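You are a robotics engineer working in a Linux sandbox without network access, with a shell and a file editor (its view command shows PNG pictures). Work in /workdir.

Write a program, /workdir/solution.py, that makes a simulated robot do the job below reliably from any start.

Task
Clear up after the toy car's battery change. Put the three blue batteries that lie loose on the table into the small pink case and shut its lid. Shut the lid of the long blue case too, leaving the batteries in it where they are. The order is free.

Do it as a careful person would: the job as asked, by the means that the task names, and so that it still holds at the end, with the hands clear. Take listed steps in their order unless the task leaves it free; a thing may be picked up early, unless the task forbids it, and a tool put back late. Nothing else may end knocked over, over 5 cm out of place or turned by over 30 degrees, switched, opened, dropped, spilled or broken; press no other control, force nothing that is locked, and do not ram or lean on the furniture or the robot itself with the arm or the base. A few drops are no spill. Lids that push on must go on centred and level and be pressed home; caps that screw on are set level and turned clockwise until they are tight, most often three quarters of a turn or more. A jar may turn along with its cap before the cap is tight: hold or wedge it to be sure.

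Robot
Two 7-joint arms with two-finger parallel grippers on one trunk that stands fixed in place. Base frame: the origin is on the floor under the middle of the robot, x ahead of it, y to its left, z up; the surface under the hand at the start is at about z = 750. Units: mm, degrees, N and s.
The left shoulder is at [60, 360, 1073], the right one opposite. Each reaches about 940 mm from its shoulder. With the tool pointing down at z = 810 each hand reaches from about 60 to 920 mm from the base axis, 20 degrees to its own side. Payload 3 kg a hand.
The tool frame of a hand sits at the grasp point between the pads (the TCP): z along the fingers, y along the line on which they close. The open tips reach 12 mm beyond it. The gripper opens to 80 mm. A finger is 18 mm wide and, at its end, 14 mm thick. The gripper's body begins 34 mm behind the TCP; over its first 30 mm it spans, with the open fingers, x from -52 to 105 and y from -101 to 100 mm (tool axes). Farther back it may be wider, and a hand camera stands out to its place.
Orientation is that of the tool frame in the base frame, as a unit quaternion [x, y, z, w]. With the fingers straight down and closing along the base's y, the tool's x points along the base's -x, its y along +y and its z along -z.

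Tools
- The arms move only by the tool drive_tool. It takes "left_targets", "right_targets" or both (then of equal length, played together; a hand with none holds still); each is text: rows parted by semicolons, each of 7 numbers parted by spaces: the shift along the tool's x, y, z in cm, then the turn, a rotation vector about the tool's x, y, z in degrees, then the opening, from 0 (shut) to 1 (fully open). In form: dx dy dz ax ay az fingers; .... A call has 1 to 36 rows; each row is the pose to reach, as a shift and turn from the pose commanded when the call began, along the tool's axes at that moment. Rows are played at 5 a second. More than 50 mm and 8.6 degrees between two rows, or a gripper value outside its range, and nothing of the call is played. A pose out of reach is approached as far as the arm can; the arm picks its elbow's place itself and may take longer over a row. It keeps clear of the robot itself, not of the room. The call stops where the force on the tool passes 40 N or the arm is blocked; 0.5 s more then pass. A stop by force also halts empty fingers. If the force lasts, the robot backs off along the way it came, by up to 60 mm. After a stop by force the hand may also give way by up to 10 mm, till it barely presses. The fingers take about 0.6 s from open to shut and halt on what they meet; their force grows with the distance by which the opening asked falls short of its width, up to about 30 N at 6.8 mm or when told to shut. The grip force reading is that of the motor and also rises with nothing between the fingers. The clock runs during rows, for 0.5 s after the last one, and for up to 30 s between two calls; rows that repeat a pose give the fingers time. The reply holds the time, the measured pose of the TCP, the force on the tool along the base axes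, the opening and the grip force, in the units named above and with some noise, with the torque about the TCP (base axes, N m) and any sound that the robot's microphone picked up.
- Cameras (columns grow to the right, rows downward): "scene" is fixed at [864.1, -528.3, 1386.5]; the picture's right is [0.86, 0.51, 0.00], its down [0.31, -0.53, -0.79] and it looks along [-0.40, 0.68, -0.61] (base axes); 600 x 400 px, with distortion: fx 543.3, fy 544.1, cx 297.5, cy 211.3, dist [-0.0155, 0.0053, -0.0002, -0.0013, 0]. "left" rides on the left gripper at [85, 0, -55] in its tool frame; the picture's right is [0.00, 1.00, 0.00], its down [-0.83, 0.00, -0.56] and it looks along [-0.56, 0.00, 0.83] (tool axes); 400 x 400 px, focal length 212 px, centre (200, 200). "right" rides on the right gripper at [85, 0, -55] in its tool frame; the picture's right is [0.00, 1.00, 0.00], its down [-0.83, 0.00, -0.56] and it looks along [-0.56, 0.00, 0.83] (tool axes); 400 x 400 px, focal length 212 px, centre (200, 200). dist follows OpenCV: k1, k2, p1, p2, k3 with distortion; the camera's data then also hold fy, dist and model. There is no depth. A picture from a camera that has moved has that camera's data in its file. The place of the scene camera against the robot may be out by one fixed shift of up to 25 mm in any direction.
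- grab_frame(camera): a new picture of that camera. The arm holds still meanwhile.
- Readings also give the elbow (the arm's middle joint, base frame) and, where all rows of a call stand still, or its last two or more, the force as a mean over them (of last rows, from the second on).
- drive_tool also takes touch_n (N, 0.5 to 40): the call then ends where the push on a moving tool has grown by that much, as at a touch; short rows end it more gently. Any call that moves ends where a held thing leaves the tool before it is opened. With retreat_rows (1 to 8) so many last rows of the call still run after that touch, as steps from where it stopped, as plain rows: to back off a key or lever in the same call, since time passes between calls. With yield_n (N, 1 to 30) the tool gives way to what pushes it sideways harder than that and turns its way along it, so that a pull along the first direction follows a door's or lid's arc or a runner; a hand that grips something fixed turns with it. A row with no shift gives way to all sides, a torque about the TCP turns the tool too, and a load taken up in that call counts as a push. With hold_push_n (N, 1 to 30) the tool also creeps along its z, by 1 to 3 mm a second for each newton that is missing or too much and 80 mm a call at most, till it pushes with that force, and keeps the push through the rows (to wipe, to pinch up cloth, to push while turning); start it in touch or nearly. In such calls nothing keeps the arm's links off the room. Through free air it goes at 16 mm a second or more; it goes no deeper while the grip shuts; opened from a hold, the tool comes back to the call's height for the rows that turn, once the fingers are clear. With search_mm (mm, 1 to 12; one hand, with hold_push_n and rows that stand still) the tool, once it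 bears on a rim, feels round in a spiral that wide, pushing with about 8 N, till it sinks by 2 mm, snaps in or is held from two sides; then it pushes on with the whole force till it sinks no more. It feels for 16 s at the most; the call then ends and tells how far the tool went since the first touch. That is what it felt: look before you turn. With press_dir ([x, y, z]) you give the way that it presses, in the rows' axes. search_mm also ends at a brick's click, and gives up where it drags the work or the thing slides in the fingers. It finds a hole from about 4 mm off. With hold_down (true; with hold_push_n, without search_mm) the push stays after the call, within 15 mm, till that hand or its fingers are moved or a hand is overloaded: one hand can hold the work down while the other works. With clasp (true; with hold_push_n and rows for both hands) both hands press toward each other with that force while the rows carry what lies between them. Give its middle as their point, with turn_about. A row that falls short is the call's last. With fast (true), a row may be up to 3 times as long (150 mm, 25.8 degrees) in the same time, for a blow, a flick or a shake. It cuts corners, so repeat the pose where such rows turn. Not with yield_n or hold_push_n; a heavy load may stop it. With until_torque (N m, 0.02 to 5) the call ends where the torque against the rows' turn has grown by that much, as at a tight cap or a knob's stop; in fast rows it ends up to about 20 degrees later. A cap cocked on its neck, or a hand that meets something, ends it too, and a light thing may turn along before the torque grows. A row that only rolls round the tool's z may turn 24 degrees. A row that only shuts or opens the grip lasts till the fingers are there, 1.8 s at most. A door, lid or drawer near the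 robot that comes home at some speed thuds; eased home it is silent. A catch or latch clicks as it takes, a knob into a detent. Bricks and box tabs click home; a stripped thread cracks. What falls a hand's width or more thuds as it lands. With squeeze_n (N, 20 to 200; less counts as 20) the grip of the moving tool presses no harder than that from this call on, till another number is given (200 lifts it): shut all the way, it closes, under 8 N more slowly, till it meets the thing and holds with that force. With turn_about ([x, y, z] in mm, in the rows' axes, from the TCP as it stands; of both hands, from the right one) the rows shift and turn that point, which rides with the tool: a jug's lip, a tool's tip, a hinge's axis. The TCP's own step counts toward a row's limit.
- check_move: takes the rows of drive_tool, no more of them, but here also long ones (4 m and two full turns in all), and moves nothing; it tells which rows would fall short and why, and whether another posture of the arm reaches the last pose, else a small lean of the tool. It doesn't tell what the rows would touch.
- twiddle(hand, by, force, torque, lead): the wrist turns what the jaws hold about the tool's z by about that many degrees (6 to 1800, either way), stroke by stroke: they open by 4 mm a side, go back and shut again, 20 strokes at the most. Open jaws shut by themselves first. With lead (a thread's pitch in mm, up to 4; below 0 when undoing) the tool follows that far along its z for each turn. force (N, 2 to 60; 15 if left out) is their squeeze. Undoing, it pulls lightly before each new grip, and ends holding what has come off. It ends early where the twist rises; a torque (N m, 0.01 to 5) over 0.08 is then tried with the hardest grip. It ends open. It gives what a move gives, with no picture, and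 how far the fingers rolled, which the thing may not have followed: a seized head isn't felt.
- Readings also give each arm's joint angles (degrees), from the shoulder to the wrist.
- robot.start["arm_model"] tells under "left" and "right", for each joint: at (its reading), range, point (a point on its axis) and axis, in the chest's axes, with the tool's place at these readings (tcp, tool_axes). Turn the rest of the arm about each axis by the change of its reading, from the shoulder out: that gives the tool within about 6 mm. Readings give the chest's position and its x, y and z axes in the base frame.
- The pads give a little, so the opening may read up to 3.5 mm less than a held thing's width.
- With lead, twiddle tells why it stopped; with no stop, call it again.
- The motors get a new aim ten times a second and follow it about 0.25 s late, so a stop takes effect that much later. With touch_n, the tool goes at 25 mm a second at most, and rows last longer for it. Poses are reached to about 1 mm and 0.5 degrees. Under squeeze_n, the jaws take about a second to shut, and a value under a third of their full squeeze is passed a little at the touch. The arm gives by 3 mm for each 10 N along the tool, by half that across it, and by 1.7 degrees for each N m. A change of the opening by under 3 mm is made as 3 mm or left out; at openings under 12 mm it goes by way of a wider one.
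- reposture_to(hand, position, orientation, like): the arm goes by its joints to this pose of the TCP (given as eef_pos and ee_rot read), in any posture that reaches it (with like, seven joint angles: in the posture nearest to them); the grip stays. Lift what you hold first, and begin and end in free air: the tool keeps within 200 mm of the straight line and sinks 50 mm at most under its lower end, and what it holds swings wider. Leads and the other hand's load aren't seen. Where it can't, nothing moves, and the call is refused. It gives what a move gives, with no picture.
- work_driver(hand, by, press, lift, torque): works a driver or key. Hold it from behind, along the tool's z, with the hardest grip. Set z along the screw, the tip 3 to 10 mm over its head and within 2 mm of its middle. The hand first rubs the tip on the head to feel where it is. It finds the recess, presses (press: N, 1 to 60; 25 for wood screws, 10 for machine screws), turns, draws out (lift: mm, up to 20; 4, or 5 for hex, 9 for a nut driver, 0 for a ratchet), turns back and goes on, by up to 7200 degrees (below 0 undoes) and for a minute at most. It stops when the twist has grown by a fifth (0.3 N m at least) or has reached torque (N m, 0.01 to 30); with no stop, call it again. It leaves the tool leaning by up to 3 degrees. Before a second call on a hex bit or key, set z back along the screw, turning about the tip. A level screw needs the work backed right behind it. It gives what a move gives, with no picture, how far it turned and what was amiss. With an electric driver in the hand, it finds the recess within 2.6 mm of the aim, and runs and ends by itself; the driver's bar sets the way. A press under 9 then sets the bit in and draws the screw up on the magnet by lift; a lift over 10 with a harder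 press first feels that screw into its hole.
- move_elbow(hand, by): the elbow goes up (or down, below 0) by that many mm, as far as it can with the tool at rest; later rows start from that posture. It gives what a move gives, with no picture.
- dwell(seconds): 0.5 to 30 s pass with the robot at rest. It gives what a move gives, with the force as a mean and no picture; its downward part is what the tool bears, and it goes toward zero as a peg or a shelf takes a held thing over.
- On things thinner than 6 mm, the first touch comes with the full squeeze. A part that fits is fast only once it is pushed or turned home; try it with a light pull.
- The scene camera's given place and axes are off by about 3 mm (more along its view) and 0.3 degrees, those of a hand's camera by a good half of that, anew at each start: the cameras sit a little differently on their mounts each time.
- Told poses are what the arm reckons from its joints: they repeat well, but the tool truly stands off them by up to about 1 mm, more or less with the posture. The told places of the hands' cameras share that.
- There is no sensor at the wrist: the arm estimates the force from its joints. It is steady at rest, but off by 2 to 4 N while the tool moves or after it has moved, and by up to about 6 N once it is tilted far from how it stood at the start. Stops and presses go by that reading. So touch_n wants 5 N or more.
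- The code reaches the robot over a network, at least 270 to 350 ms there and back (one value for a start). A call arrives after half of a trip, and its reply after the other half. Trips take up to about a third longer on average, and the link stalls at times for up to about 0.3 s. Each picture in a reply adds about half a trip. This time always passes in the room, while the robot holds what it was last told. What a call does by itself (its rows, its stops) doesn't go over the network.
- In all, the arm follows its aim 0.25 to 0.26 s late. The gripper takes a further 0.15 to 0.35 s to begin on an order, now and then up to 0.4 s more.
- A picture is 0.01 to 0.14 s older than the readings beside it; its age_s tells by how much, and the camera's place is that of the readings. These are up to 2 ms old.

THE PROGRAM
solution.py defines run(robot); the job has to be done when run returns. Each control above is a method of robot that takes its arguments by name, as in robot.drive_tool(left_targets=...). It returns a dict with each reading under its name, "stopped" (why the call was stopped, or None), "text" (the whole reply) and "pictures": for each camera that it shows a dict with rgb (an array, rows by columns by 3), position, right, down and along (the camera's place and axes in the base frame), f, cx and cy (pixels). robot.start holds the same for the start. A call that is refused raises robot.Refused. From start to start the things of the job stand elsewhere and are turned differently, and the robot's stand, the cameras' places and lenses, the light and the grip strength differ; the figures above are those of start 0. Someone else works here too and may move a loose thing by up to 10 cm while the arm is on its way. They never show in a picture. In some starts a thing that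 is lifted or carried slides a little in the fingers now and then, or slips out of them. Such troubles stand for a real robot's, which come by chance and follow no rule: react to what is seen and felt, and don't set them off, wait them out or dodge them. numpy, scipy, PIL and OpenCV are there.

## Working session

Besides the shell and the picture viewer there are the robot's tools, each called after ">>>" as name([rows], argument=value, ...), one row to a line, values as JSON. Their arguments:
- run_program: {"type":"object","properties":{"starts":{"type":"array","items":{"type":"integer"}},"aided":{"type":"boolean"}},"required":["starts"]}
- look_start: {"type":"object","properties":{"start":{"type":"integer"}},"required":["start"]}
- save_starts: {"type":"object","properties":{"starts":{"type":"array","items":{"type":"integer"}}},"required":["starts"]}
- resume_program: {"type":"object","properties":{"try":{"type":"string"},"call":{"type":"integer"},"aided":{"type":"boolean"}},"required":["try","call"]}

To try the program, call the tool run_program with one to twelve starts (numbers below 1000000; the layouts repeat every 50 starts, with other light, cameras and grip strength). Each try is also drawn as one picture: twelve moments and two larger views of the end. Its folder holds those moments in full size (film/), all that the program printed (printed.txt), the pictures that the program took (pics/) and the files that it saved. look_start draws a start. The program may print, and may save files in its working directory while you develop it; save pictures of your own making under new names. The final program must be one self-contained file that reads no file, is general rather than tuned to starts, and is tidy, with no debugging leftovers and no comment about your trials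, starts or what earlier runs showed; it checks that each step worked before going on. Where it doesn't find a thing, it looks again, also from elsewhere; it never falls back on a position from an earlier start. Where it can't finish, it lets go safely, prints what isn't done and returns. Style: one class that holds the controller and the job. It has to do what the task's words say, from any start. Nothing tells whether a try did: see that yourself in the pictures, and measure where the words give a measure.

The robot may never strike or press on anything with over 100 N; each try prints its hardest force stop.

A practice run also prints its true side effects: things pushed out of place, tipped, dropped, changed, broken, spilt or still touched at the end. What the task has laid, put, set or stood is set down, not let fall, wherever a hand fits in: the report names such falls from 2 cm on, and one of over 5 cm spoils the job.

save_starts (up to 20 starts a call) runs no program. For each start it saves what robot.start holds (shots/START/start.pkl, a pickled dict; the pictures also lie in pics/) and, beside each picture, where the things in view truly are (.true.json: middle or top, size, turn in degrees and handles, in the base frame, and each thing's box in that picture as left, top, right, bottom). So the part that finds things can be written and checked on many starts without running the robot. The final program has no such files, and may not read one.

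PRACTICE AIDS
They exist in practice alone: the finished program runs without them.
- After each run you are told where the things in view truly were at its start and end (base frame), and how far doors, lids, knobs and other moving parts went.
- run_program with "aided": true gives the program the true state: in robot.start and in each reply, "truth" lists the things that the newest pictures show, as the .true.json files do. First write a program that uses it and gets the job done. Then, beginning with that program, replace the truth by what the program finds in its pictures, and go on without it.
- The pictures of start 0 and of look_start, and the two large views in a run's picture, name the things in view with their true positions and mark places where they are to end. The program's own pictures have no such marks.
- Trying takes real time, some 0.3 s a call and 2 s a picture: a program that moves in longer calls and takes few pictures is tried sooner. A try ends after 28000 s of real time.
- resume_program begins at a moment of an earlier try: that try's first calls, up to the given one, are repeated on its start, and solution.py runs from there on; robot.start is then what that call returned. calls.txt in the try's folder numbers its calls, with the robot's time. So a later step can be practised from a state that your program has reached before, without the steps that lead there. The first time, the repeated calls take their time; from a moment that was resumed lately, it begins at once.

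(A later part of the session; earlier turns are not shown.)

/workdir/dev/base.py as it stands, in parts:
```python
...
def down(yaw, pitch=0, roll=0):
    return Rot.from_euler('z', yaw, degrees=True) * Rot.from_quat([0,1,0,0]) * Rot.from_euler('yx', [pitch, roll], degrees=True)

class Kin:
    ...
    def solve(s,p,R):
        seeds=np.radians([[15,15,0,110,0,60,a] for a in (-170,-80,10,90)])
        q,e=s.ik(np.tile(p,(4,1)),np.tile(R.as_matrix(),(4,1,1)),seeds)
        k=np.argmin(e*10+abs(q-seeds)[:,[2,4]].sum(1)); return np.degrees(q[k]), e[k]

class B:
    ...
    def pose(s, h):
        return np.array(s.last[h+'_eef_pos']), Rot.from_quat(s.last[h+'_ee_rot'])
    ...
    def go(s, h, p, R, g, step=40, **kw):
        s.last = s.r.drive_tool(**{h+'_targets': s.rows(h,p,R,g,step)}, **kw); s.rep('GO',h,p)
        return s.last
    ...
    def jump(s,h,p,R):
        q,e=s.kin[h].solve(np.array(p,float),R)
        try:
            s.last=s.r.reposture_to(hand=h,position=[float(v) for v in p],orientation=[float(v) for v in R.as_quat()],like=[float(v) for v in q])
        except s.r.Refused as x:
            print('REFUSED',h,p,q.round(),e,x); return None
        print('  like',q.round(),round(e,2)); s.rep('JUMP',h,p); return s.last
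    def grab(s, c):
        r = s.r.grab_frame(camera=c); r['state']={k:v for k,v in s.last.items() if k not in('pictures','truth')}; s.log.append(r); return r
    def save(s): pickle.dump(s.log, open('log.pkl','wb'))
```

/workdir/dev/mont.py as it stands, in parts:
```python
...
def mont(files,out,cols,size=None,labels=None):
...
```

>>> run_program(starts=[4], aided=true)

```text
start 4: the program ran to its end; ended at 33 s after 24 calls; force stops 0; side effects: none; picture: runs/004_start4/film.png
truly, at the start (base frame, mm): toy car battery middle [680.0, -71.0, 757.0], turned 156.0 degrees; pink case top [498.0, 122.0, 754.0], turned 105.0 degrees; toy car battery middle [870.0, 140.0, 757.0], turned 70.0 degrees; toy car battery middle [666.0, 225.0, 757.0], turned -26.0 degrees; pink case lid middle [450.0, 109.0, 818.0], turned to 90.0 degrees (shut 0.0, open 95.0); blue case lid middle [663.0, -300.0, 808.0], turned to 90.0 degrees (shut 0.0, open 95.0); reverse button middle [747.0, 433.0, 777.0], slid to -0.0 (shut 0.0, open 2.0); remote control middle [712.0, 440.0, 763.0], turned -86.0 degrees; forward button middle [745.0, 450.0, 777.0], slid to -0.0 (shut 0.0, open 2.0); plush bee middle [817.0, 317.0, 778.0]; new battery middle [600.0, -234.0, 761.0], turned -88.0 degrees; new battery middle [616.0, -236.0, 761.0], turned -91.0 degrees; pink case middle [498.0, 122.0, 761.0], turned 105.0 degrees; new battery middle [633.0, -242.0, 761.0], turned 94.0 degrees; blue case middle [620.0, -300.0, 760.0], turned -90.0 degrees; plastic pot plant middle [714.0, 534.0, 823.0], turned -90.0 degrees
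truly, at the end (base frame, mm): toy car battery middle [680.0, -71.0, 757.0], turned 156.0 degrees; pink case top [498.0, 122.0, 754.0], turned 105.0 degrees; toy car battery middle [870.0, 140.0, 757.0], turned 70.0 degrees; toy car battery middle [666.0, 225.0, 757.0], turned -26.0 degrees; pink case lid middle [450.0, 109.0, 818.0], turned to 90.0 degrees (shut 0.0, open 95.0); blue case lid middle [663.0, -300.0, 808.0], turned to 90.0 degrees (shut 0.0, open 95.0); pink case middle [498.0, 122.0, 761.0], turned 105.0 degrees; new battery middle [600.0, -234.0, 761.0], turned -88.0 degrees; new battery middle [616.0, -236.0, 761.0], turned -91.0 degrees; new battery middle [633.0, -242.0, 761.0], turned 94.0 degrees; blue case middle [620.0, -300.0, 760.0], turned -90.0 degrees; plush bee middle [817.0, 317.0, 778.0]; reverse button middle [747.0, 433.0, 777.0], slid to -0.0 (shut 0.0, open 2.0); remote control middle [712.0, 440.0, 763.0], turned -86.0 degrees; forward button middle [745.0, 450.0, 777.0], slid to -0.0 (shut 0.0, open 2.0)
truly, parts that move: pink case lid turns from 0 (shut) to 95 (open) degrees: 90 at the start, 90 to 90 on the way, 90 at the end; blue case lid turns from 0 (shut) to 95 (open) degrees: 90 at the start, 90 to 90 on the way, 90 at the end; reverse button slides from 0 (shut) to 2 (open) mm: -0 at the start, -0 to -0 on the way, -0 at the end; forward button slides from 0 (shut) to 2 (open) mm: -0 at the start, -0 to -0 on the way, -0 at the end
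29.5, 999.9] F [-0.2, -0.1, -0.6] w 80.0 0.0 None 1.6 [26.4, 5.1, -1.6, 123.3, 0.0, 51.7, 24.8] {}
GO left [ 560  130 1000] -> [560.4, 130.5, 1000.0] F [-1.4, 0.8, -1.0] w 14.0 0.2 None 3.5 [26.2, 5.1, -1.6, 123.2, 0.2, 51.7, 24.5] {}
[ 560.          -96.73441376 1069.38947096]
  like [  12.    0.    3.  128.   69.   59. -117.] 0.0
JUMP right [ 560.   -96.7 1069.4] -> [559.8, -96.5, 1069.4] F [1.0, -1.7, 0.4] w 80.0 0.0 None 7.6 [16.2, 0.0, -1.0, 127.7, 68.4, 58.8, -116.8] {}
time_s: 7.6
left_eef_pos: [560.1, 130.4, 1000.1]
left_ee_rot: [0.0, 1.0, 0.0, 0.0]
left_force: [-0.2, -0.1, 0.1]
left_ft_torque: [-0.05, -0.02, 0.12]
left_grip_width: 14.0
left_finger_force: 0.1
left_joint angles: [26.2, 5.0, -1.6, 123.3, 0.2, 51.7, 24.6]
left_elbow: [160.1, 312.9, 1381.0]
right_eef_pos: [559.8, -96.5, 1069.4]
right_ee_rot: [-0.625, 0.626, 0.33, 0.33]
right_force: [1.0, -1.7, 0.4]
right_ft_torque: [-0.01, -0.03, 0.21]
right_grip_width: 80.0
right_finger_force: 0.0
right_joint angles: [16.2, 0.0, -1.0, 127.7, 68.4, 58.8, -116.8]
right_elbow: [140.1, -338.0, 1389.0]
chest position: [0.2, 0.2, 1073.1]
chest axes: [[1.0, 0.0, 0.0], [0.0, 1.0, 0.0], [0.0, 0.0, 1.0]]
  like [ 28.   5.  -3. 123.   0.  52.  24.] 0.0
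JUMP left [ 560  130 1000] -> [560.0, 130.4, 1000.1] F [-0.2, -0.2, 0.2] w 14.0 0.0 None 8.8 [26.2, 5.0, -1.6, 123.3, 0.2, 51.7, 24.6] {}
  like [ 25.   5.   0. 123.  -0.  52. -20.] 0.0
JUMP left [ 560  130 1000] -> [560.1, 130.2, 1000.2] F [-0.9, 0.9, -0.7] w 14.0 0.0 None 11.9 [24.0, 5.1, 0.7, 123.2, 0.0, 51.8, -20.5] {}
  like [ 28.   5.  -3. 123.   0.  52. -66.] 0.0
JUMP left [ 560  130 1000] -> [560.1, 129.8, 1000.3] F [-0.5, 1.0, -0.3] w 14.0 0.1 None 15.1 [21.8, 5.1, 2.9, 123.1, -0.3, 51.9, -64.9] {}
  like [  25.    5.    0.  123.   -0.   52. -110.] 0.0
JUMP left [ 560  130 1000] -> [560.0, 129.5, 1000.3] F [-1.4, 0.7, -0.6] w 14.0 0.1 None 18.3 [19.6, 5.1, 5.2, 123.1, -0.8, 51.9, -109.8] {}
  like [  21.    5.    3.  123.   -0.   52. -155.] 0.0
JUMP left [ 560  130 1000] -> [559.6, 129.8, 1000.1] F [-1.0, -0.7, -1.3] w 14.0 0.1 None 21.4 [17.5, 5.0, 7.4, 123.4, -1.1, 51.6, -154.5] {}
  like [ 26.   5.  -1. 123.   0.  52.  85.] 0.0
JUMP left [ 560  130 1000] -> [560.6, 130.1, 1000.1] F [-1.4, -1.5, -0.5] w 14.0 0.1 None 29.2 [25.0, 5.1, -0.3, 123.2, -0.1, 51.7, 84.7] {}
  like [ 22.   5.   3. 123.  -0.  52. 115.] 0.0
JUMP left [ 560  130 1000] -> [560.2, 129.9, 1000.0] F [-1.3, 0.7, -0.8] w 14.0 0.0 None 32.1 [26.1, 5.1, -1.3, 123.2, -0.1, 51.8, 115.1] {}
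```

```bash
cd /workdir/dev; cat > cam.py <<'E'
import numpy as np, cv2
def proj(p, X):
    d=np.asarray(X,float)-p['position']; x=d@p['right']; y=d@p['down']; z=d@p['along']
    x=x/z; y=y/z
    if 'dist' in p:
        k1,k2,p1,p2,k3=p['dist']; r2=x*x+y*y; s=1+k1*r2+k2*r2*r2+k3*r2**3
        x,y=x*s+2*p1*x*y+p2*(r2+2*x*x), y*s+p1*(r2+2*y*y)+2*p2*x*y
    return np.stack([p['cx']+p['f']*x,p['cy']+p.get('fy',p['f'])*y],-1)
def bright(im,g=.7): return (255*(im/255.)**g).astype(np.uint8)
E
python3 -c "
import pickle,numpy as np,cv2
from cam import *; from mont import *
from scipy.spatial.transform import Rotation as Rot
L=pickle.load(open('../runs/004_start4/log.pkl','rb'))
ims=[]
for k in (0,4,8,12):
    r=L[k]; p=r['pictures']['right']; st=r['state']; P=np.array(st['left_eef_pos']); R=Rot.from_quat(st['left_ee_rot'])
    # rectify onto the plane y=const through TCP
    u=np.arange(-150,150,.4); w=np.arange(250,-50,-.4)
    U,W=np.meshgrid(u,w); X=P+np.stack([U,0*U,W],-1); m=proj(p,X).astype(np.float32)-.5
    im=bright(cv2.remap(p['rgb'],m[...,0],m[...,1],cv2.INTER_CUBIC),.6)
    for a in range(-140,150,20):
        x=int((a+150)/.4); cv2.line(im,(x,0),(x,8 if a else 750),(255,255,0),1); cv2.putText(im,str(a),(x-10,20),0,.35,(255,255,0))
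        for b in range(-40,250,20): cv2.circle(im,(x,int((250-b)/.4)),1,(255,0,0),-1)
    for b in range(-40,250,20): cv2.putText(im,str(b),(2,int((250-b)/.4)+3),0,.35,(255,255,0))
    ims.append(im)
mont(ims,'m1.png',2)
"
```

```text
(no output)
```

View /workdir/dev/m1.png

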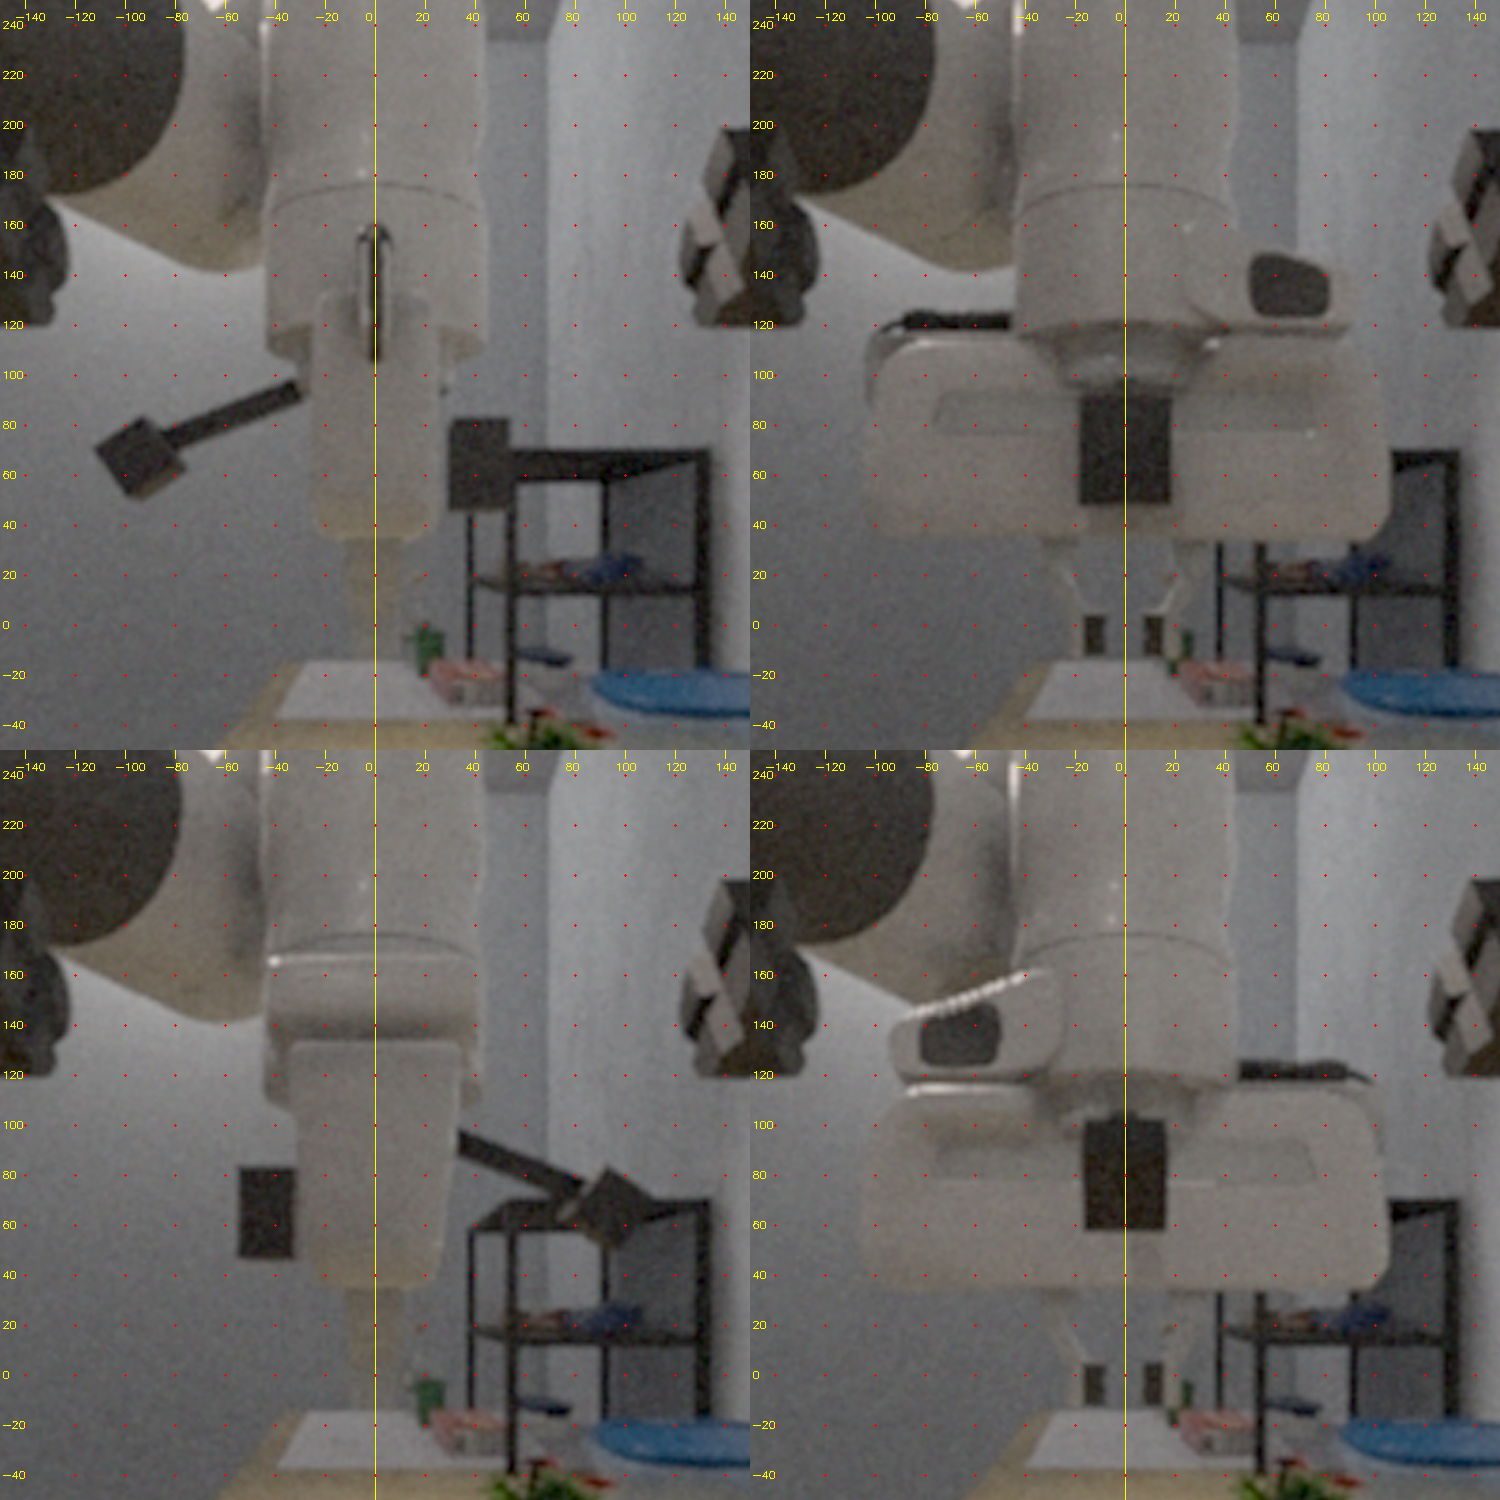

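```bash
cd /workdir; cat dev/base.py > solution.py; cat >> solution.py <<'E'
def T(r,name): return [t for t in r['truth'] if t['name']==name and 'centre' in t]
def show(r,*names):
    for n in names:
        for t in T(r,n): print('    ',n,t['centre'],t.get('yaw'),t.get('tilt'),t.get('now'))
def run(robot):
    b = B(robot); s=robot.start
    c=np.array(T(s,'pink case')[0]['centre']); yaw=T(s,'pink case')[0]['yaw']
    h=np.array([-np.sin(np.radians(yaw)),np.cos(np.radians(yaw)),0]); u=np.array([h[1],-h[0],0]); c[2]=0
    Z=np.array([0,0,1.])
    b.jump('right',[400,-450,1100],down(0))
    bats=[t for t in T(s,'toy car battery') if t['centre'][0]<800]
    for t,du in zip(bats,(-26,26)):
        p=np.array(t['centre']); p[2]=0; y=(t['yaw']+90)%180-90
        R=down(y,-10)
        b.jump('left',p+Z*900,R); b.go('left',p+Z*830,R,.45); b.grab('left')
        b.go('left',p+Z*780,R,.45); b.grab('left')
        b.go('left',p+Z*758,R,.45,step=5,touch_n=6)
        z=b.pose('left')[0][2]
        b.go('left',p+Z*(z+2),R,.45)
        b.go('left',p+Z*(z+2),R,0); show(b.grab('left'),'toy car battery')
        b.go('left',p+Z*920,R,0); show(b.grab('left'),'toy car battery')
        R=down(yaw+90,-10); q=c-h*8+u*du
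        b.jump('left',q+Z*920-h*30,R); show(b.grab('left'),'toy car battery')
        b.go('left',q+Z*850-h*20,R,0); b.grab('left')
        b.go('left',q+Z*800,R,0); b.grab('left')
        b.go('left',q+Z*762,R,0,step=5,touch_n=6);  show(b.grab('left'),'toy car battery','pink case','pink case lid'); b.grab('scene')
        p1=b.pose('left')[0]
        b.go('left',p1+Z,R,18/80)
        b.go('left',q+Z*850-h*20,R,18/80); show(b.grab('left'),'toy car battery','pink case','pink case lid')
        b.go('left',q+Z*920-h*30,R,1); show(b.grab('left'),'toy car battery','pink case','pink case lid')
    # pink lid
    R=down(yaw+90-180+360); piv=c+h*44+Z*772
    def pt(a,r,off): 
        a=np.radians(a); return piv+r*(-h*np.cos(a)+Z*np.sin(a))+off*(h*np.sin(a)+Z*np.cos(a))
    b.jump('left',piv+h*35+Z*140,R); b.go('left',piv+h*35+Z*140,R,0)
    b.go('left',piv+h*35+Z*82,R,0); b.grab('scene')
    for a in (85,75,65,55,45,35,25,15,8,4):
        tip=pt(a,68,11)+h*9+Z*12
        b.go('left',tip,R,0,step=10,touch_n=10); show(b.grab('scene'),'pink case','pink case lid')
    b.go('left',piv-h*70+Z*15,R,0,step=2,touch_n=12); print(b.last['text']); show(b.grab('scene'),'pink case','pink case lid')
    b.go('left',piv-h*70+Z*100,R,0); show(b.grab('scene'),'pink case','pink case lid','toy car battery'); b.grab('left')
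    b.jump('left',[400,450,1100],down(0))
    t=T(s,'blue case lid')[0]; piv=np.array(t['pivot']); h=np.array([1.,0,0]); R=down(0)
    b.jump('right',piv-h*60+Z*170,R); b.grab('right'); b.go('right',piv+h*35+Z*140,R,0)
    b.go('right',piv+h*35+Z*70,R,0); b.grab('scene')
    for a in (85,75,65,55,45,35,25,15,8,4):
        tip=pt(a,56,11)+h*9+Z*12
        b.go('right',tip,R,0,step=10,touch_n=10); show(b.grab('scene'),'blue case','blue case lid')
    b.go('right',piv-h*58+Z*15,R,0,step=2,touch_n=12); print(b.last['text']); show(b.grab('scene'),'blue case','blue case lid')
    b.go('right',piv-h*70+Z*100,R,0); show(b.grab('scene'),'blue case','blue case lid','new battery'); b.grab('right')
    b.save()
E
```

```text
(no output)
```

>>> run_program(starts=[4], aided=true)

```text
start 4: the program ran to its end; ended at 137 s after 111 calls; force stops 0; side effects: none; picture: runs/005_start4/film.png
truly, at the start (base frame, mm): toy car battery middle [680.0, -71.0, 757.0], turned 156.0 degrees; pink case top [498.0, 122.0, 754.0], turned 105.0 degrees; toy car battery middle [870.0, 140.0, 757.0], turned 70.0 degrees; toy car battery middle [666.0, 225.0, 757.0], turned -26.0 degrees; pink case lid middle [450.0, 109.0, 818.0], turned to 90.0 degrees (shut 0.0, open 95.0); blue case lid middle [663.0, -300.0, 808.0], turned to 90.0 degrees (shut 0.0, open 95.0); reverse button middle [747.0, 433.0, 777.0], slid to -0.0 (shut 0.0, open 2.0); remote control middle [712.0, 440.0, 763.0], turned -86.0 degrees; forward button middle [745.0, 450.0, 777.0], slid to -0.0 (shut 0.0, open 2.0); plush bee middle [817.0, 317.0, 778.0]; new battery middle [600.0, -234.0, 761.0], turned -88.0 degrees; new battery middle [616.0, -236.0, 761.0], turned -91.0 degrees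; pink case middle [498.0, 122.0, 761.0], turned 105.0 degrees; new battery middle [633.0, -242.0, 761.0], turned 94.0 degrees; blue case middle [620.0, -300.0, 760.0], turned -90.0 degrees; plastic pot plant middle [714.0, 534.0, 823.0], turned -90.0 degrees
truly, at the end (base frame, mm): toy car battery middle [518.0, 101.0, 761.0], turned 15.0 degrees; pink case top [505.0, 123.0, 754.0], turned 105.0 degrees; toy car battery middle [870.0, 140.0, 757.0], turned 70.0 degrees; toy car battery middle [506.0, 151.0, 761.0], turned -165.0 degrees; pink case lid middle [506.0, 124.0, 777.0], turned to -0.0 degrees (shut 0.0, open 95.0); blue case lid middle [614.0, -300.0, 775.0], turned to -0.0 degrees (shut 0.0, open 95.0); blue case middle [615.0, -300.0, 760.0], turned -91.0 degrees; new battery middle [596.0, -234.0, 761.0], turned -89.0 degrees; new battery middle [612.0, -236.0, 761.0], turned -92.0 degrees; new battery middle [629.0, -242.0, 761.0], turned 94.0 degrees; radio car middle [949.0, -322.0, 778.0], turned -90.0 degrees; notebook middle [730.0, -630.0, 756.0], turned -6.0 degrees; pink case middle [505.0, 123.0, 761.0], turned 105.0 degrees; test button middle [948.0, -548.0, 773.0], slid to -0.0 (shut 0.0, open 3.0)
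truly, parts that move: pink case lid turns from 0 (shut) to 95 (open) degrees: 90 at the start, -0 to 90 on the way, -0 at the end; blue case lid turns from 0 (shut) to 95 (open) degrees: 90 at the start, -0 to 90 on the way, -0 at the end; reverse button slides from 0 (shut) to 2 (open) mm: -0 at the start, -0 to -0 on the way, -0 at the end; forward button slides from 0 (shut) to 2 (open) mm: -0 at the start, -0 to -0 on the way, -0 at the end; front wheel pair turns from 0 (shut) to 360 (open) degrees: -0 at the start, -0 to -0 on the way, -0 at the end; rear wheel pair turns from 0 (shut) to 360 (open) degrees: -0 at the start, -0 to -0 on the way, -0 at the end; clear case lid turns from 0 (shut) to 95 (open) degrees: -0 at the start, -0 to -0 on the way, -0 at the end; test button slides from 0 (shut) to 3 (open) mm: -0 at the start, -0 to -0 on the way, -0 at the end
se lid [631.0, -300.0, 798.0] None None 38.6
GO right [ 620.9 -300.   815.6] -> [620.5, -300.0, 814.9] F [0.7, 0.2, 0.8] w 0.0 26.2 None 125.5 [5.2, 27.0, 0.9, 123.7, -0.9, 29.7, 6.8] {}
     blue case [620.0, -300.0, 760.0] -90.0 0 None
     blue case lid [626.0, -300.0, 793.0] None None 28.1
GO right [ 615.8 -300.   807.1] -> [616.0, -300.0, 807.5] F [2.0, 0.1, 0.8] w 0.0 26.5 None 127.3 [5.5, 27.4, 0.7, 124.9, -1.2, 27.4, 7.2] {}
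     blue case [620.0, -300.0, 760.0] -90.0 0 None
     blue case lid [623.0, -300.0, 788.0] None None 19.5
GO right [ 613.1 -300.   800.7] -> [612.6, -299.9, 801.0] F [1.8, -0.2, 1.4] w 0.0 26.4 None 129.0 [5.0, 27.9, 1.1, 125.3, -0.7, 26.7, 6.6] {}
     blue case [620.0, -300.0, 760.0] -90.0 0 None
     blue case lid [621.0, -300.0, 783.0] None None 12.4
GO right [ 611.9 -300.   796.9] -> [612.1, -300.4, 796.6] F [1.5, -0.2, 0.4] w 0.0 26.0 None 130.6 [5.2, 28.5, 0.8, 125.0, -1.0, 26.9, 6.9] {}
     blue case [620.0, -300.0, 760.0] -90.0 0 None
     blue case lid [620.0, -300.0, 780.0] None None 7.4
GO right [ 600. -300.  785.] -> [602.3, -299.7, 789.1] F [3.1, -0.1, 8.0] w 0.0 26.3 None 133.9 [5.5, 28.5, 0.8, 127.1, -1.1, 24.3, 7.2] {'heard': 'click'}
time_s: 133.9
left_eef_pos: [400.1, 450.1, 1100.1]
left_ee_rot: [0.0, 1.0, 0.001, 0.0]
left_force: [-0.1, -0.2, -0.1]
left_ft_torque: [0.04, -0.09, 0.12]
left_grip_width: 0.0
left_finger_force: 26.5
left_joint angles: [-4.7, -37.2, -8.9, 148.8, -5.9, 68.1, -9.6]
left_elbow: [-66.8, 362.1, 1374.1]
right_eef_pos: [602.3, -299.7, 789.1]
right_ee_rot: [0.001, 1.0, -0.001, 0.002]
right_force: [3.1, -0.1, 8.0]
right_ft_torque: [0.04, -0.08, -0.07]
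right_grip_width: 0.0
right_finger_force: 26.3
right_joint angles: [5.5, 28.5, 0.8, 127.1, -1.1, 24.3, 7.2]
right_elbow: [282.0, -337.8, 1311.1]
right joints allow a turn about the tool's z of: [150.0, -260.0]
chest position: [0.1, 0.3, 1073.1]
chest axes: [[1.0, 0.0, 0.0001], [0.0, 1.0, -0.0001], [-0.0001, 0.0001, 1.0]]
heard: click
     blue case [616.0, -300.0, 760.0] -91.0 0 None
     blue case lid [615.0, -300.0, 775.0] None None -0.0
GO right [ 588. -300.  870.] -> [585.9, -300.0, 866.1] F [0.1, -0.9, 0.4] w 0.0 26.4 None 135.8 [5.4, 16.1, 1.1, 131.6, -0.7, 32.4, 7.1] {}
     blue case [615.0, -300.0, 760.0] -91.0 0 None
     blue case lid [614.0, -300.0, 775.0] None None -0.0
     new battery [596.0, -234.0, 761.0] -89.0 11 None
     new battery [612.0, -236.0, 761.0] -92.0 10 None
     new battery [629.0, -242.0, 761.0] 94.0 9 None
```

```bash
cd /workdir; grep -v -E '^(left_|right_|chest|time_s|  like)' runs/005_start4/printed.txt | grep -v "870.0, 140" | sed -E 's/\[[-0-9., ]{35,}\]//; s/None None//' | cut -c1-170 | head -130
```

```text
JUMP right [ 400 -450 1100] -> [399.9, -450.6, 1100.4] F [-0.6, 0.3, 0.1] w 80.0 0.0 None 1.6  {}
JUMP left [680. -71. 900.] -> [679.3, -71.4, 899.7] F [-0.5, 0.5, -0.3] w 80.0 0.0 None 4.0  {}
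GO left [680. -71. 830.] -> [681.0, -70.5, 830.3] F [-1.6, 0.4, -0.1] w 35.6 0.0 None 5.8  {}
GO left [680. -71. 780.] -> [680.3, -71.1, 780.0] F [-1.3, 0.8, -0.8] w 35.6 0.1 None 7.7  {}
GO left [680. -71. 758.] -> [680.4, -71.4, 763.3] F [-2.5, 0.4, 1.3] w 35.6 0.1 stopped in row 5 (left hand): the force on the tool changed by as much as was asked; the c
GO left [680.  -71.  765.3] -> [679.8, -70.4, 765.6] F [-1.1, 0.1, -0.4] w 35.6 0.0 None 11.4  {}
GO left [680.  -71.  765.3] -> [678.8, -71.3, 765.5] F [-0.4, 0.7, 0.0] w 12.9 33.9 None 13.0  {}
     toy car battery [680.0, -72.0, 757.0] 156.0 2 None
     toy car battery [666.0, 225.0, 757.0] -26.0 0 None
GO left [680. -71. 920.] -> [680.9, -71.7, 919.4] F [-1.1, -0.7, -1.6] w 12.9 33.8 None 15.2  {}
     toy car battery [682.0, -72.0, 912.0] 156.0 2 None
     toy car battery [666.0, 225.0, 757.0] -26.0 0 None
JUMP left [541.4 106.7 920. ] -> [541.6, 107.0, 920.3] F [-0.5, 0.5, 1.1] w 12.9 34.1 None 20.4  {}
     toy car battery [540.0, 106.0, 912.0] 15.0 2 None
     toy car battery [666.0, 225.0, 757.0] -26.0 0 None
GO left [531.8 104.1 850. ] -> [531.7, 104.3, 849.5] F [-1.0, 0.1, 0.6] w 12.9 34.0 None 22.2  {}
GO left [512.5  99.  800. ] -> [513.0, 97.7, 800.2] F [-1.0, 0.2, -0.2] w 12.9 34.2 None 24.0  {}
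GO left [512.5  99.  762. ] -> [512.5, 99.8, 769.3] F [-1.2, 0.0, 0.9] w 12.9 34.2 stopped in row 8 (left hand): the force on the tool changed by as much as was asked; th
     toy car battery [512.0, 99.0, 761.0] 15.0 2 None
     toy car battery [666.0, 225.0, 757.0] -26.0 0 None
     pink case [498.0, 122.0, 761.0] 105.0 0 None
     pink case lid [450.0, 109.0, 818.0]  90.0
GO left [512.5  99.8 770.3] -> [512.5, 99.6, 770.2] F [-1.0, 0.1, 0.2] w 17.9 0.0 None 29.9  {}
GO left [531.8 104.1 850. ] -> [531.8, 104.6, 849.5] F [-2.9, 0.1, -0.2] w 17.9 0.0 None 31.4  {}
     toy car battery [511.0, 99.0, 761.0] 15.0 0 None
     toy car battery [666.0, 225.0, 757.0] -26.0 0 None
     pink case [498.0, 122.0, 761.0] 105.0 0 None
     pink case lid [450.0, 109.0, 818.0]  90.0
GO left [541.4 106.7 920. ] -> [540.7, 106.8, 920.3] F [-0.9, -0.7, 0.0] w 80.0 0.1 None 33.6  {}
     toy car battery [511.0, 99.0, 761.0] 15.0 0 None
     toy car battery [666.0, 225.0, 757.0] -26.0 0 None
     pink case [498.0, 122.0, 761.0] 105.0 0 None
     pink case lid [450.0, 109.0, 818.0]  90.0
JUMP left [666. 225. 900.] -> [665.7, 224.9, 900.4] F [-2.3, 0.1, -1.2] w 80.0 0.1 None 38.3  {}
GO left [666. 225. 830.] -> [666.0, 225.4, 829.4] F [-1.5, 0.2, 0.5] w 36.1 0.0 None 40.1  {}
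GO left [666. 225. 780.] -> [666.5, 224.9, 780.1] F [-1.3, 0.5, 0.1] w 36.1 0.0 None 41.9  {}
GO left [666. 225. 758.] -> [666.0, 224.5, 763.8] F [-0.2, 1.3, -0.1] w 36.1 0.0 stopped in row 5 (left hand): the force on the tool changed by as much as was asked; the 
GO left [666.  225.  765.8] -> [665.2, 225.7, 764.9] F [-1.2, 0.0, 0.3] w 36.1 0.1 None 45.8  {}
GO left [666.  225.  765.8] -> [667.0, 224.8, 766.1] F [-0.6, 1.1, 0.0] w 12.7 34.1 None 47.4  {}
     toy car battery [511.0, 99.0, 761.0] 15.0 0 None
     toy car battery [666.0, 225.0, 757.0] -26.0 1 None
GO left [666. 225. 920.] -> [665.8, 225.5, 919.2] F [-1.4, 0.0, -0.6] w 12.9 34.0 None 49.6  {}
     toy car battery [511.0, 99.0, 761.0] 15.0 0 None
     toy car battery [664.0, 226.0, 911.0] -26.0 7 None
JUMP left [528.  156.9 920. ] -> [527.9, 156.6, 920.3] F [-1.0, 0.4, -0.3] w 12.9 33.9 None 54.3  {}
     toy car battery [511.0, 99.0, 761.0] 15.0 0 None
     toy car battery [529.0, 157.0, 911.0] -165.0 6 None
GO left [518.3 154.4 850. ] -> [518.8, 154.1, 850.4] F [-1.3, 1.0, -0.1] w 12.9 34.0 None 56.1  {}
GO left [499.  149.2 800. ] -> [498.7, 149.9, 799.7] F [-1.8, 1.2, 1.0] w 12.9 34.2 None 57.9  {}
GO left [499.  149.2 762. ] -> [499.2, 149.5, 770.5] F [-1.8, 0.2, 1.8] w 12.9 33.7 stopped in row 8 (left hand): the force on the tool changed by as much as was asked; t
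     toy car battery [512.0, 99.0, 761.0] 15.0 0 None
     toy car battery [500.0, 150.0, 761.0] -165.0 7 None
     pink case [499.0, 121.0, 761.0] 105.0 0 None
     pink case lid [451.0, 108.0, 818.0]  90.0
GO left [499.2 149.5 771.5] -> [498.7, 149.4, 771.5] F [-1.2, 0.1, 0.2] w 17.9 0.1 None 63.8  {}
GO left [518.3 154.4 850. ] -> [517.9, 154.8, 850.0] F [-1.1, 0.2, -1.0] w 17.9 0.1 None 65.2  {}
     toy car battery [512.0, 99.0, 761.0] 15.0 0 None
     toy car battery [500.0, 150.0, 761.0] -165.0 7 None
     pink case [499.0, 121.0, 761.0] 105.0 0 None
     pink case lid [451.0, 108.0, 818.0]  90.0
GO left [528.  156.9 920. ] -> [527.9, 157.1, 919.9] F [-0.6, -0.8, 0.0] w 80.0 0.0 None 67.5  {}
     toy car battery [512.0, 99.0, 761.0] 15.0 0 None
     toy car battery [500.0, 150.0, 761.0] -165.0 7 None
     pink case [499.0, 121.0, 761.0] 105.0 0 None
     pink case lid [451.0, 108.0, 818.0]  90.0
JUMP left [421.7 101.6 912. ] -> [421.8, 101.1, 911.8] F [-0.7, -0.1, 0.2] w 80.0 0.0 None 73.9  {}
GO left [421.7 101.6 912. ] -> [421.5, 101.6, 912.6] F [-1.9, -0.4, 1.3] w 0.0 26.3 None 75.4  {}
GO left [421.7 101.6 854. ] -> [421.6, 101.6, 853.6] F [-1.0, -0.4, -0.5] w 0.0 26.3 None 76.7  {}
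GO left [441.9 107.  852.7] -> [441.5, 107.1, 852.5] F [-1.7, 0.2, -0.5] w 0.0 26.5 None 78.9  {}
     pink case [499.0, 121.0, 761.0] 105.0 0 None
     pink case lid [452.0, 109.0, 818.0]  88.6
GO left [453.5 110.1 852.5] -> [453.6, 110.8, 852.9] F [-1.5, 1.1, 0.2] w 0.0 26.4 None 80.9  {}
     pink case [499.0, 122.0, 761.0] 105.0 0 None
     pink case lid [460.0, 111.0, 818.0]  77.9
GO left [464.9 113.1 850.3] -> [465.5, 112.5, 850.1] F [-2.1, -0.7, 0.1] w 0.0 26.4 None 82.8  {}
     pink case [499.0, 122.0, 761.0] 105.0 0 None
     pink case lid [468.0, 113.0, 816.0]  67.6
GO left [475.8 116.  846. ] -> [475.8, 116.2, 846.0] F [-2.7, -0.6, 0.0] w 0.0 26.3 None 84.7  {}
     pink case [499.0, 122.0, 761.0] 105.0 0 None
     pink case lid [475.0, 115.0, 814.0]  58.2
GO left [485.7 118.7 839.9] -> [485.6, 118.3, 840.5] F [-3.1, -0.3, -0.3] w 0.0 26.2 None 86.6  {}
     pink case [499.0, 122.0, 761.0] 105.0 0 None
     pink case lid [481.0, 117.0, 810.0]  48.6
GO left [494.5 121.1 832. ] -> [494.2, 121.9, 831.2] F [-2.3, -0.1, 1.3] w 0.0 26.4 None 88.6  {}
     pink case [499.0, 122.0, 761.0] 105.0 0 None
     pink case lid [488.0, 118.0, 804.0]  37.7
GO left [501.8 123.  822.7] -> [502.2, 122.4, 823.5] F [-2.9, 0.9, 1.1] w 0.0 26.8 None 90.4  {}
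     pink case [499.0, 122.0, 761.0] 105.0 0 None
     pink case lid [492.0, 120.0, 798.0]  27.9
GO left [507.5 124.5 812.2] -> [507.0, 124.5, 812.0] F [-0.9, 0.6, 0.8] w 0.0 26.0 None 92.4  {}
     pink case [499.0, 122.0, 761.0] 105.0 0 None
     pink case lid [496.0, 121.0, 791.0]  18.0
GO left [510.4 125.3 804.4] -> [511.2, 125.9, 804.1] F [-1.7, 0.4, 0.9] w 0.0 26.6 None 94.1  {}
     pink case [499.0, 122.0, 761.0] 105.0 0 None
     pink case lid [498.0, 121.0, 786.0]  10.5
GO left [511.6 125.6 799.7] -> [511.4, 124.8, 799.4] F [-1.7, -0.4, 1.7] w 0.0 26.9 None 95.8  {}
     pink case [499.0, 122.0, 761.0] 105.0 0 None
     pink case lid [499.0, 122.0, 783.0]  6.9
GO left [523.1 128.7 787. ] -> [522.4, 128.4, 791.0] F [-4.6, -0.3, 9.6] w 0.0 26.6 None 99.0  {'heard': 'click'}
left joints allow a turn about the tool's z of: [290.0, -120.0]
heard: click
     pink case [505.0, 123.0, 761.0] 105.0 0 None
     pink case lid [506.0, 124.0, 777.0]  -0.0
GO left [523.1 128.7 872. ] -> [523.4, 130.2, 867.8] F [-1.8, -0.2, -1.6] w 0.0 26.6 None 101.0  {}
     pink case [505.0, 123.0, 761.0] 105.0 0 None
     pink case lid [506.0, 124.0, 777.0]  -0.0
     toy car battery [518.0, 101.0, 761.0] 15.0 0 None
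     toy car battery [506.0, 151.0, 761.0] -165.0 7 None
JUMP left [ 400  450 1100] -> [399.6, 449.6, 1099.8] F [-1.0, -2.0, -0.1] w 0.0 26.4 None 104.5  {}
JUMP right [ 598. -300.  940.] -> [597.6, -301.3, 940.5] F [-0.8, -1.0, 0.5] w 80.0 0.1 None 107.7  {}
GO right [ 693. -300.  910.] -> [692.5, -299.4, 909.1] F [-0.3, 0.1, 1.6] w 0.0 26.8 None 110.3  {}
GO right [ 693. -300.  840.] -> [693.3, -299.3, 840.2] F [-0.6, -0.5, 1.1] w 0.0 26.2 None 111.8  {}
GO right [ 673.1 -300.   838.7] -> [673.4, -299.7, 838.6] F [0.5, 0.3, 1.3] w 0.0 26.7 None 114.8  {}
     blue case [620.0, -300.0, 760.0] -90.0 0 None
     blue case lid [662.0, -300.0, 808.0]  88.9
GO right [ 663.1 -300.   838.9] -> [663.3, -299.8, 838.7] F [-0.6, 0.5, 1.9] w 0.0 26.5 None 116.6  {}
     blue case [620.0, -300.0, 760.0] -90.0 0 None
     blue case lid [656.0, -300.0, 809.0]  79.6
GO right [ 653.3 -300.   837.4] -> [653.0, -300.3, 838.1] F [0.5, 1.3, 2.3] w 0.0 26.5 None 118.4  {}
     blue case [620.0, -300.0, 760.0] -90.0 0 None
     blue case lid [649.0, -300.0, 808.0]  69.6
GO right [ 643.9 -300.   834.2] -> [643.8, -299.7, 834.1] F [0.4, -0.8, 0.0] w 0.0 26.7 None 120.2  {}
     blue case [620.0, -300.0, 760.0] -90.0 0 None
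     blue case lid [643.0, -300.0, 806.0]  59.2
GO right [ 635.2 -300.   829.4] -> [635.4, -300.1, 829.8] F [0.0, 0.3, 1.7] w 0.0 26.4 None 121.9  {}
     blue case [620.0, -300.0, 760.0] -90.0 0 None
     blue case lid [637.0, -300.0, 803.0]  49.7
GO right [ 627.4 -300.   823.1] -> [628.0, -300.0, 822.9] F [0.4, -0.6, 1.0] w 0.0 26.4 None 123.8  {}
     blue case [620.0, -300.0, 760.0] -90.0 0 None
     blue case lid [631.0, -300.0, 798.0]  38.6
```

View /workdir/runs/005_start4/film.png

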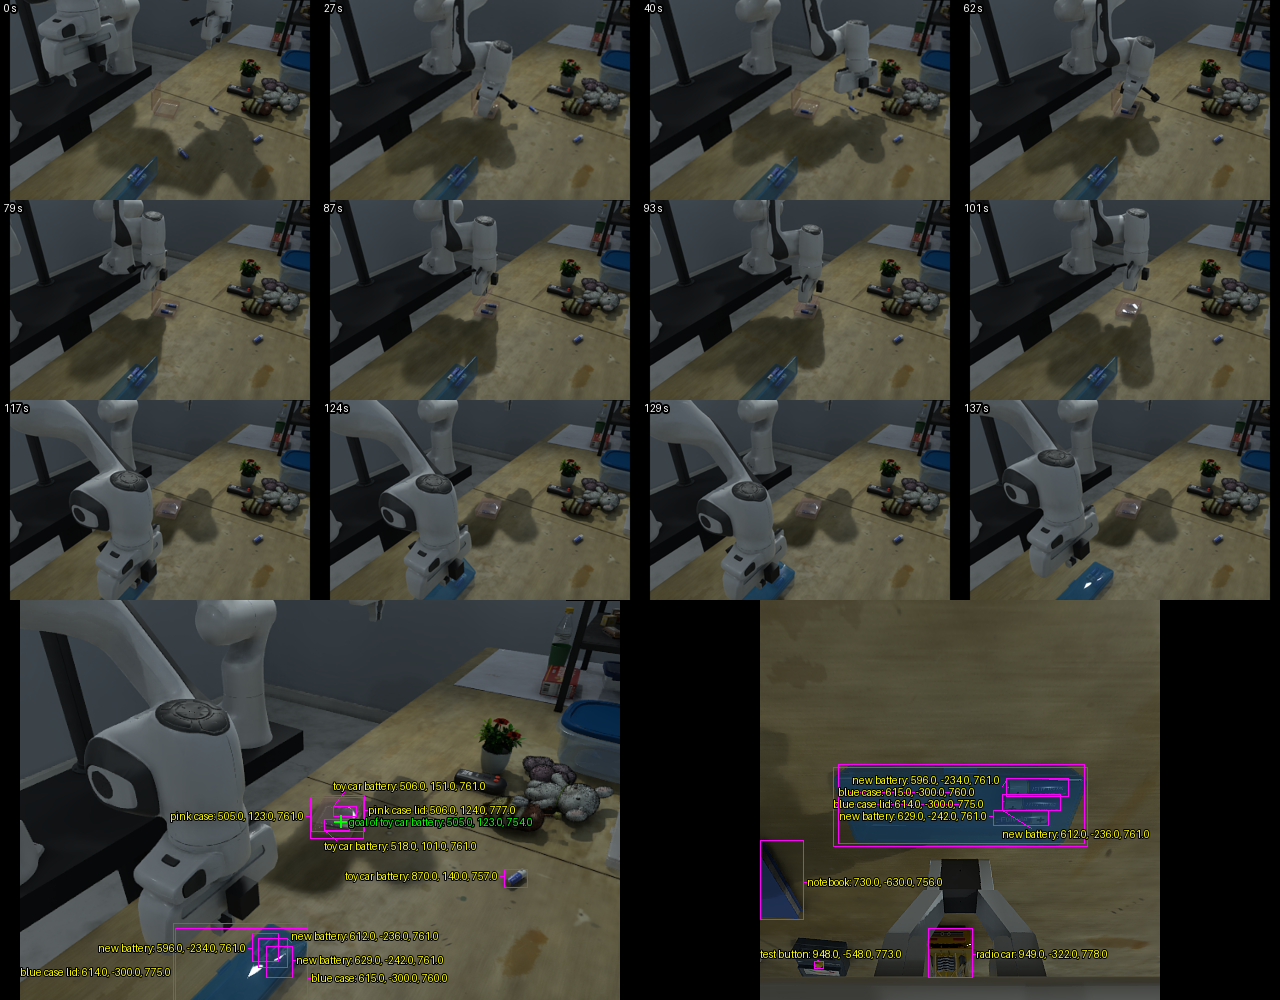

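```bash
cd /workdir; cat dev/base.py > solution.py; cat >> solution.py <<'E'
def run(robot):
    b = B(robot); s=robot.start; Z=np.array([0,0,1.]); rng=np.random.default_rng(int(s['left_eef_pos'][0]*10))
    things={}
    def grab(h,tag):
        r=b.grab(h); r['tag']=tag
        for t in r['truth']:
            if 'centre' in t: things[(t['name'],tuple(t['centre']))]=t
    def T(n): return [t for k,t in things.items() if k[0]==n]
    def park(h): b.jump(h,[380,450 if h=='left' else -450,1120],down(0))
    def tryjump(h,p,Rs):
        for R in Rs:
            q,e=b.kin[h].solve(np.array(p,float),R)
            if e<1 and b.jump(h,p,R): return True
    park('left')
    for h,sg in (('right',-1),('left',1)):
        for p,pitch in (([560,sg*260,1120],15),([720,sg*260,1100],25),([700,sg*40,1100],20),([500,sg*40,1120],15)):
            b.jump(h,p,down(0,pitch)); grab(h,'survey')
        if h=='right':
            c=np.array(T('blue case')[0]['centre']); c[2]=0
            if tryjump(h,c+Z*950+[20,0,0],[down(0,10)]): grab(h,'blue')
            park(h)
    h='left'
    for t in T('toy car battery'):
        p=np.array(t['centre']); p[2]=890; y=(t['yaw']+90)%180-90
        if tryjump(h,p+Z*40,[down(y,-10),down(y+180,-10),down(0,-25)]): grab(h,'bat')
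    t=T('pink case lid')[0]; piv=np.array(t['pivot']); a=np.array(t['axis']); hd=np.array([a[1],-a[0],0]); c=piv-44*hd; c[2]=0; yaw=np.degrees(np.arctan2(hd[1],hd[0]))
    if c[1]<0: park('left'); h='right'
    if tryjump(h,c+Z*940+hd*20,[down(yaw+d,10) for d in (0,20,-20,40,-40,70,-70)]): grab(h,'pink')
    if tryjump(h,c+Z*940,[down(rng.uniform(-180,180),5) for d in range(5)]): grab(h,'pink')
    if tryjump(h,c+Z*910-hd*10,[down(yaw+d,-10) for d in (0,20,-20,40,-40,70,-70)]):
        p,R=b.pose(h); b.go(h,p,R,.17); grab(h,'hover')
    b.save()
E
```

```text
(no output)
```

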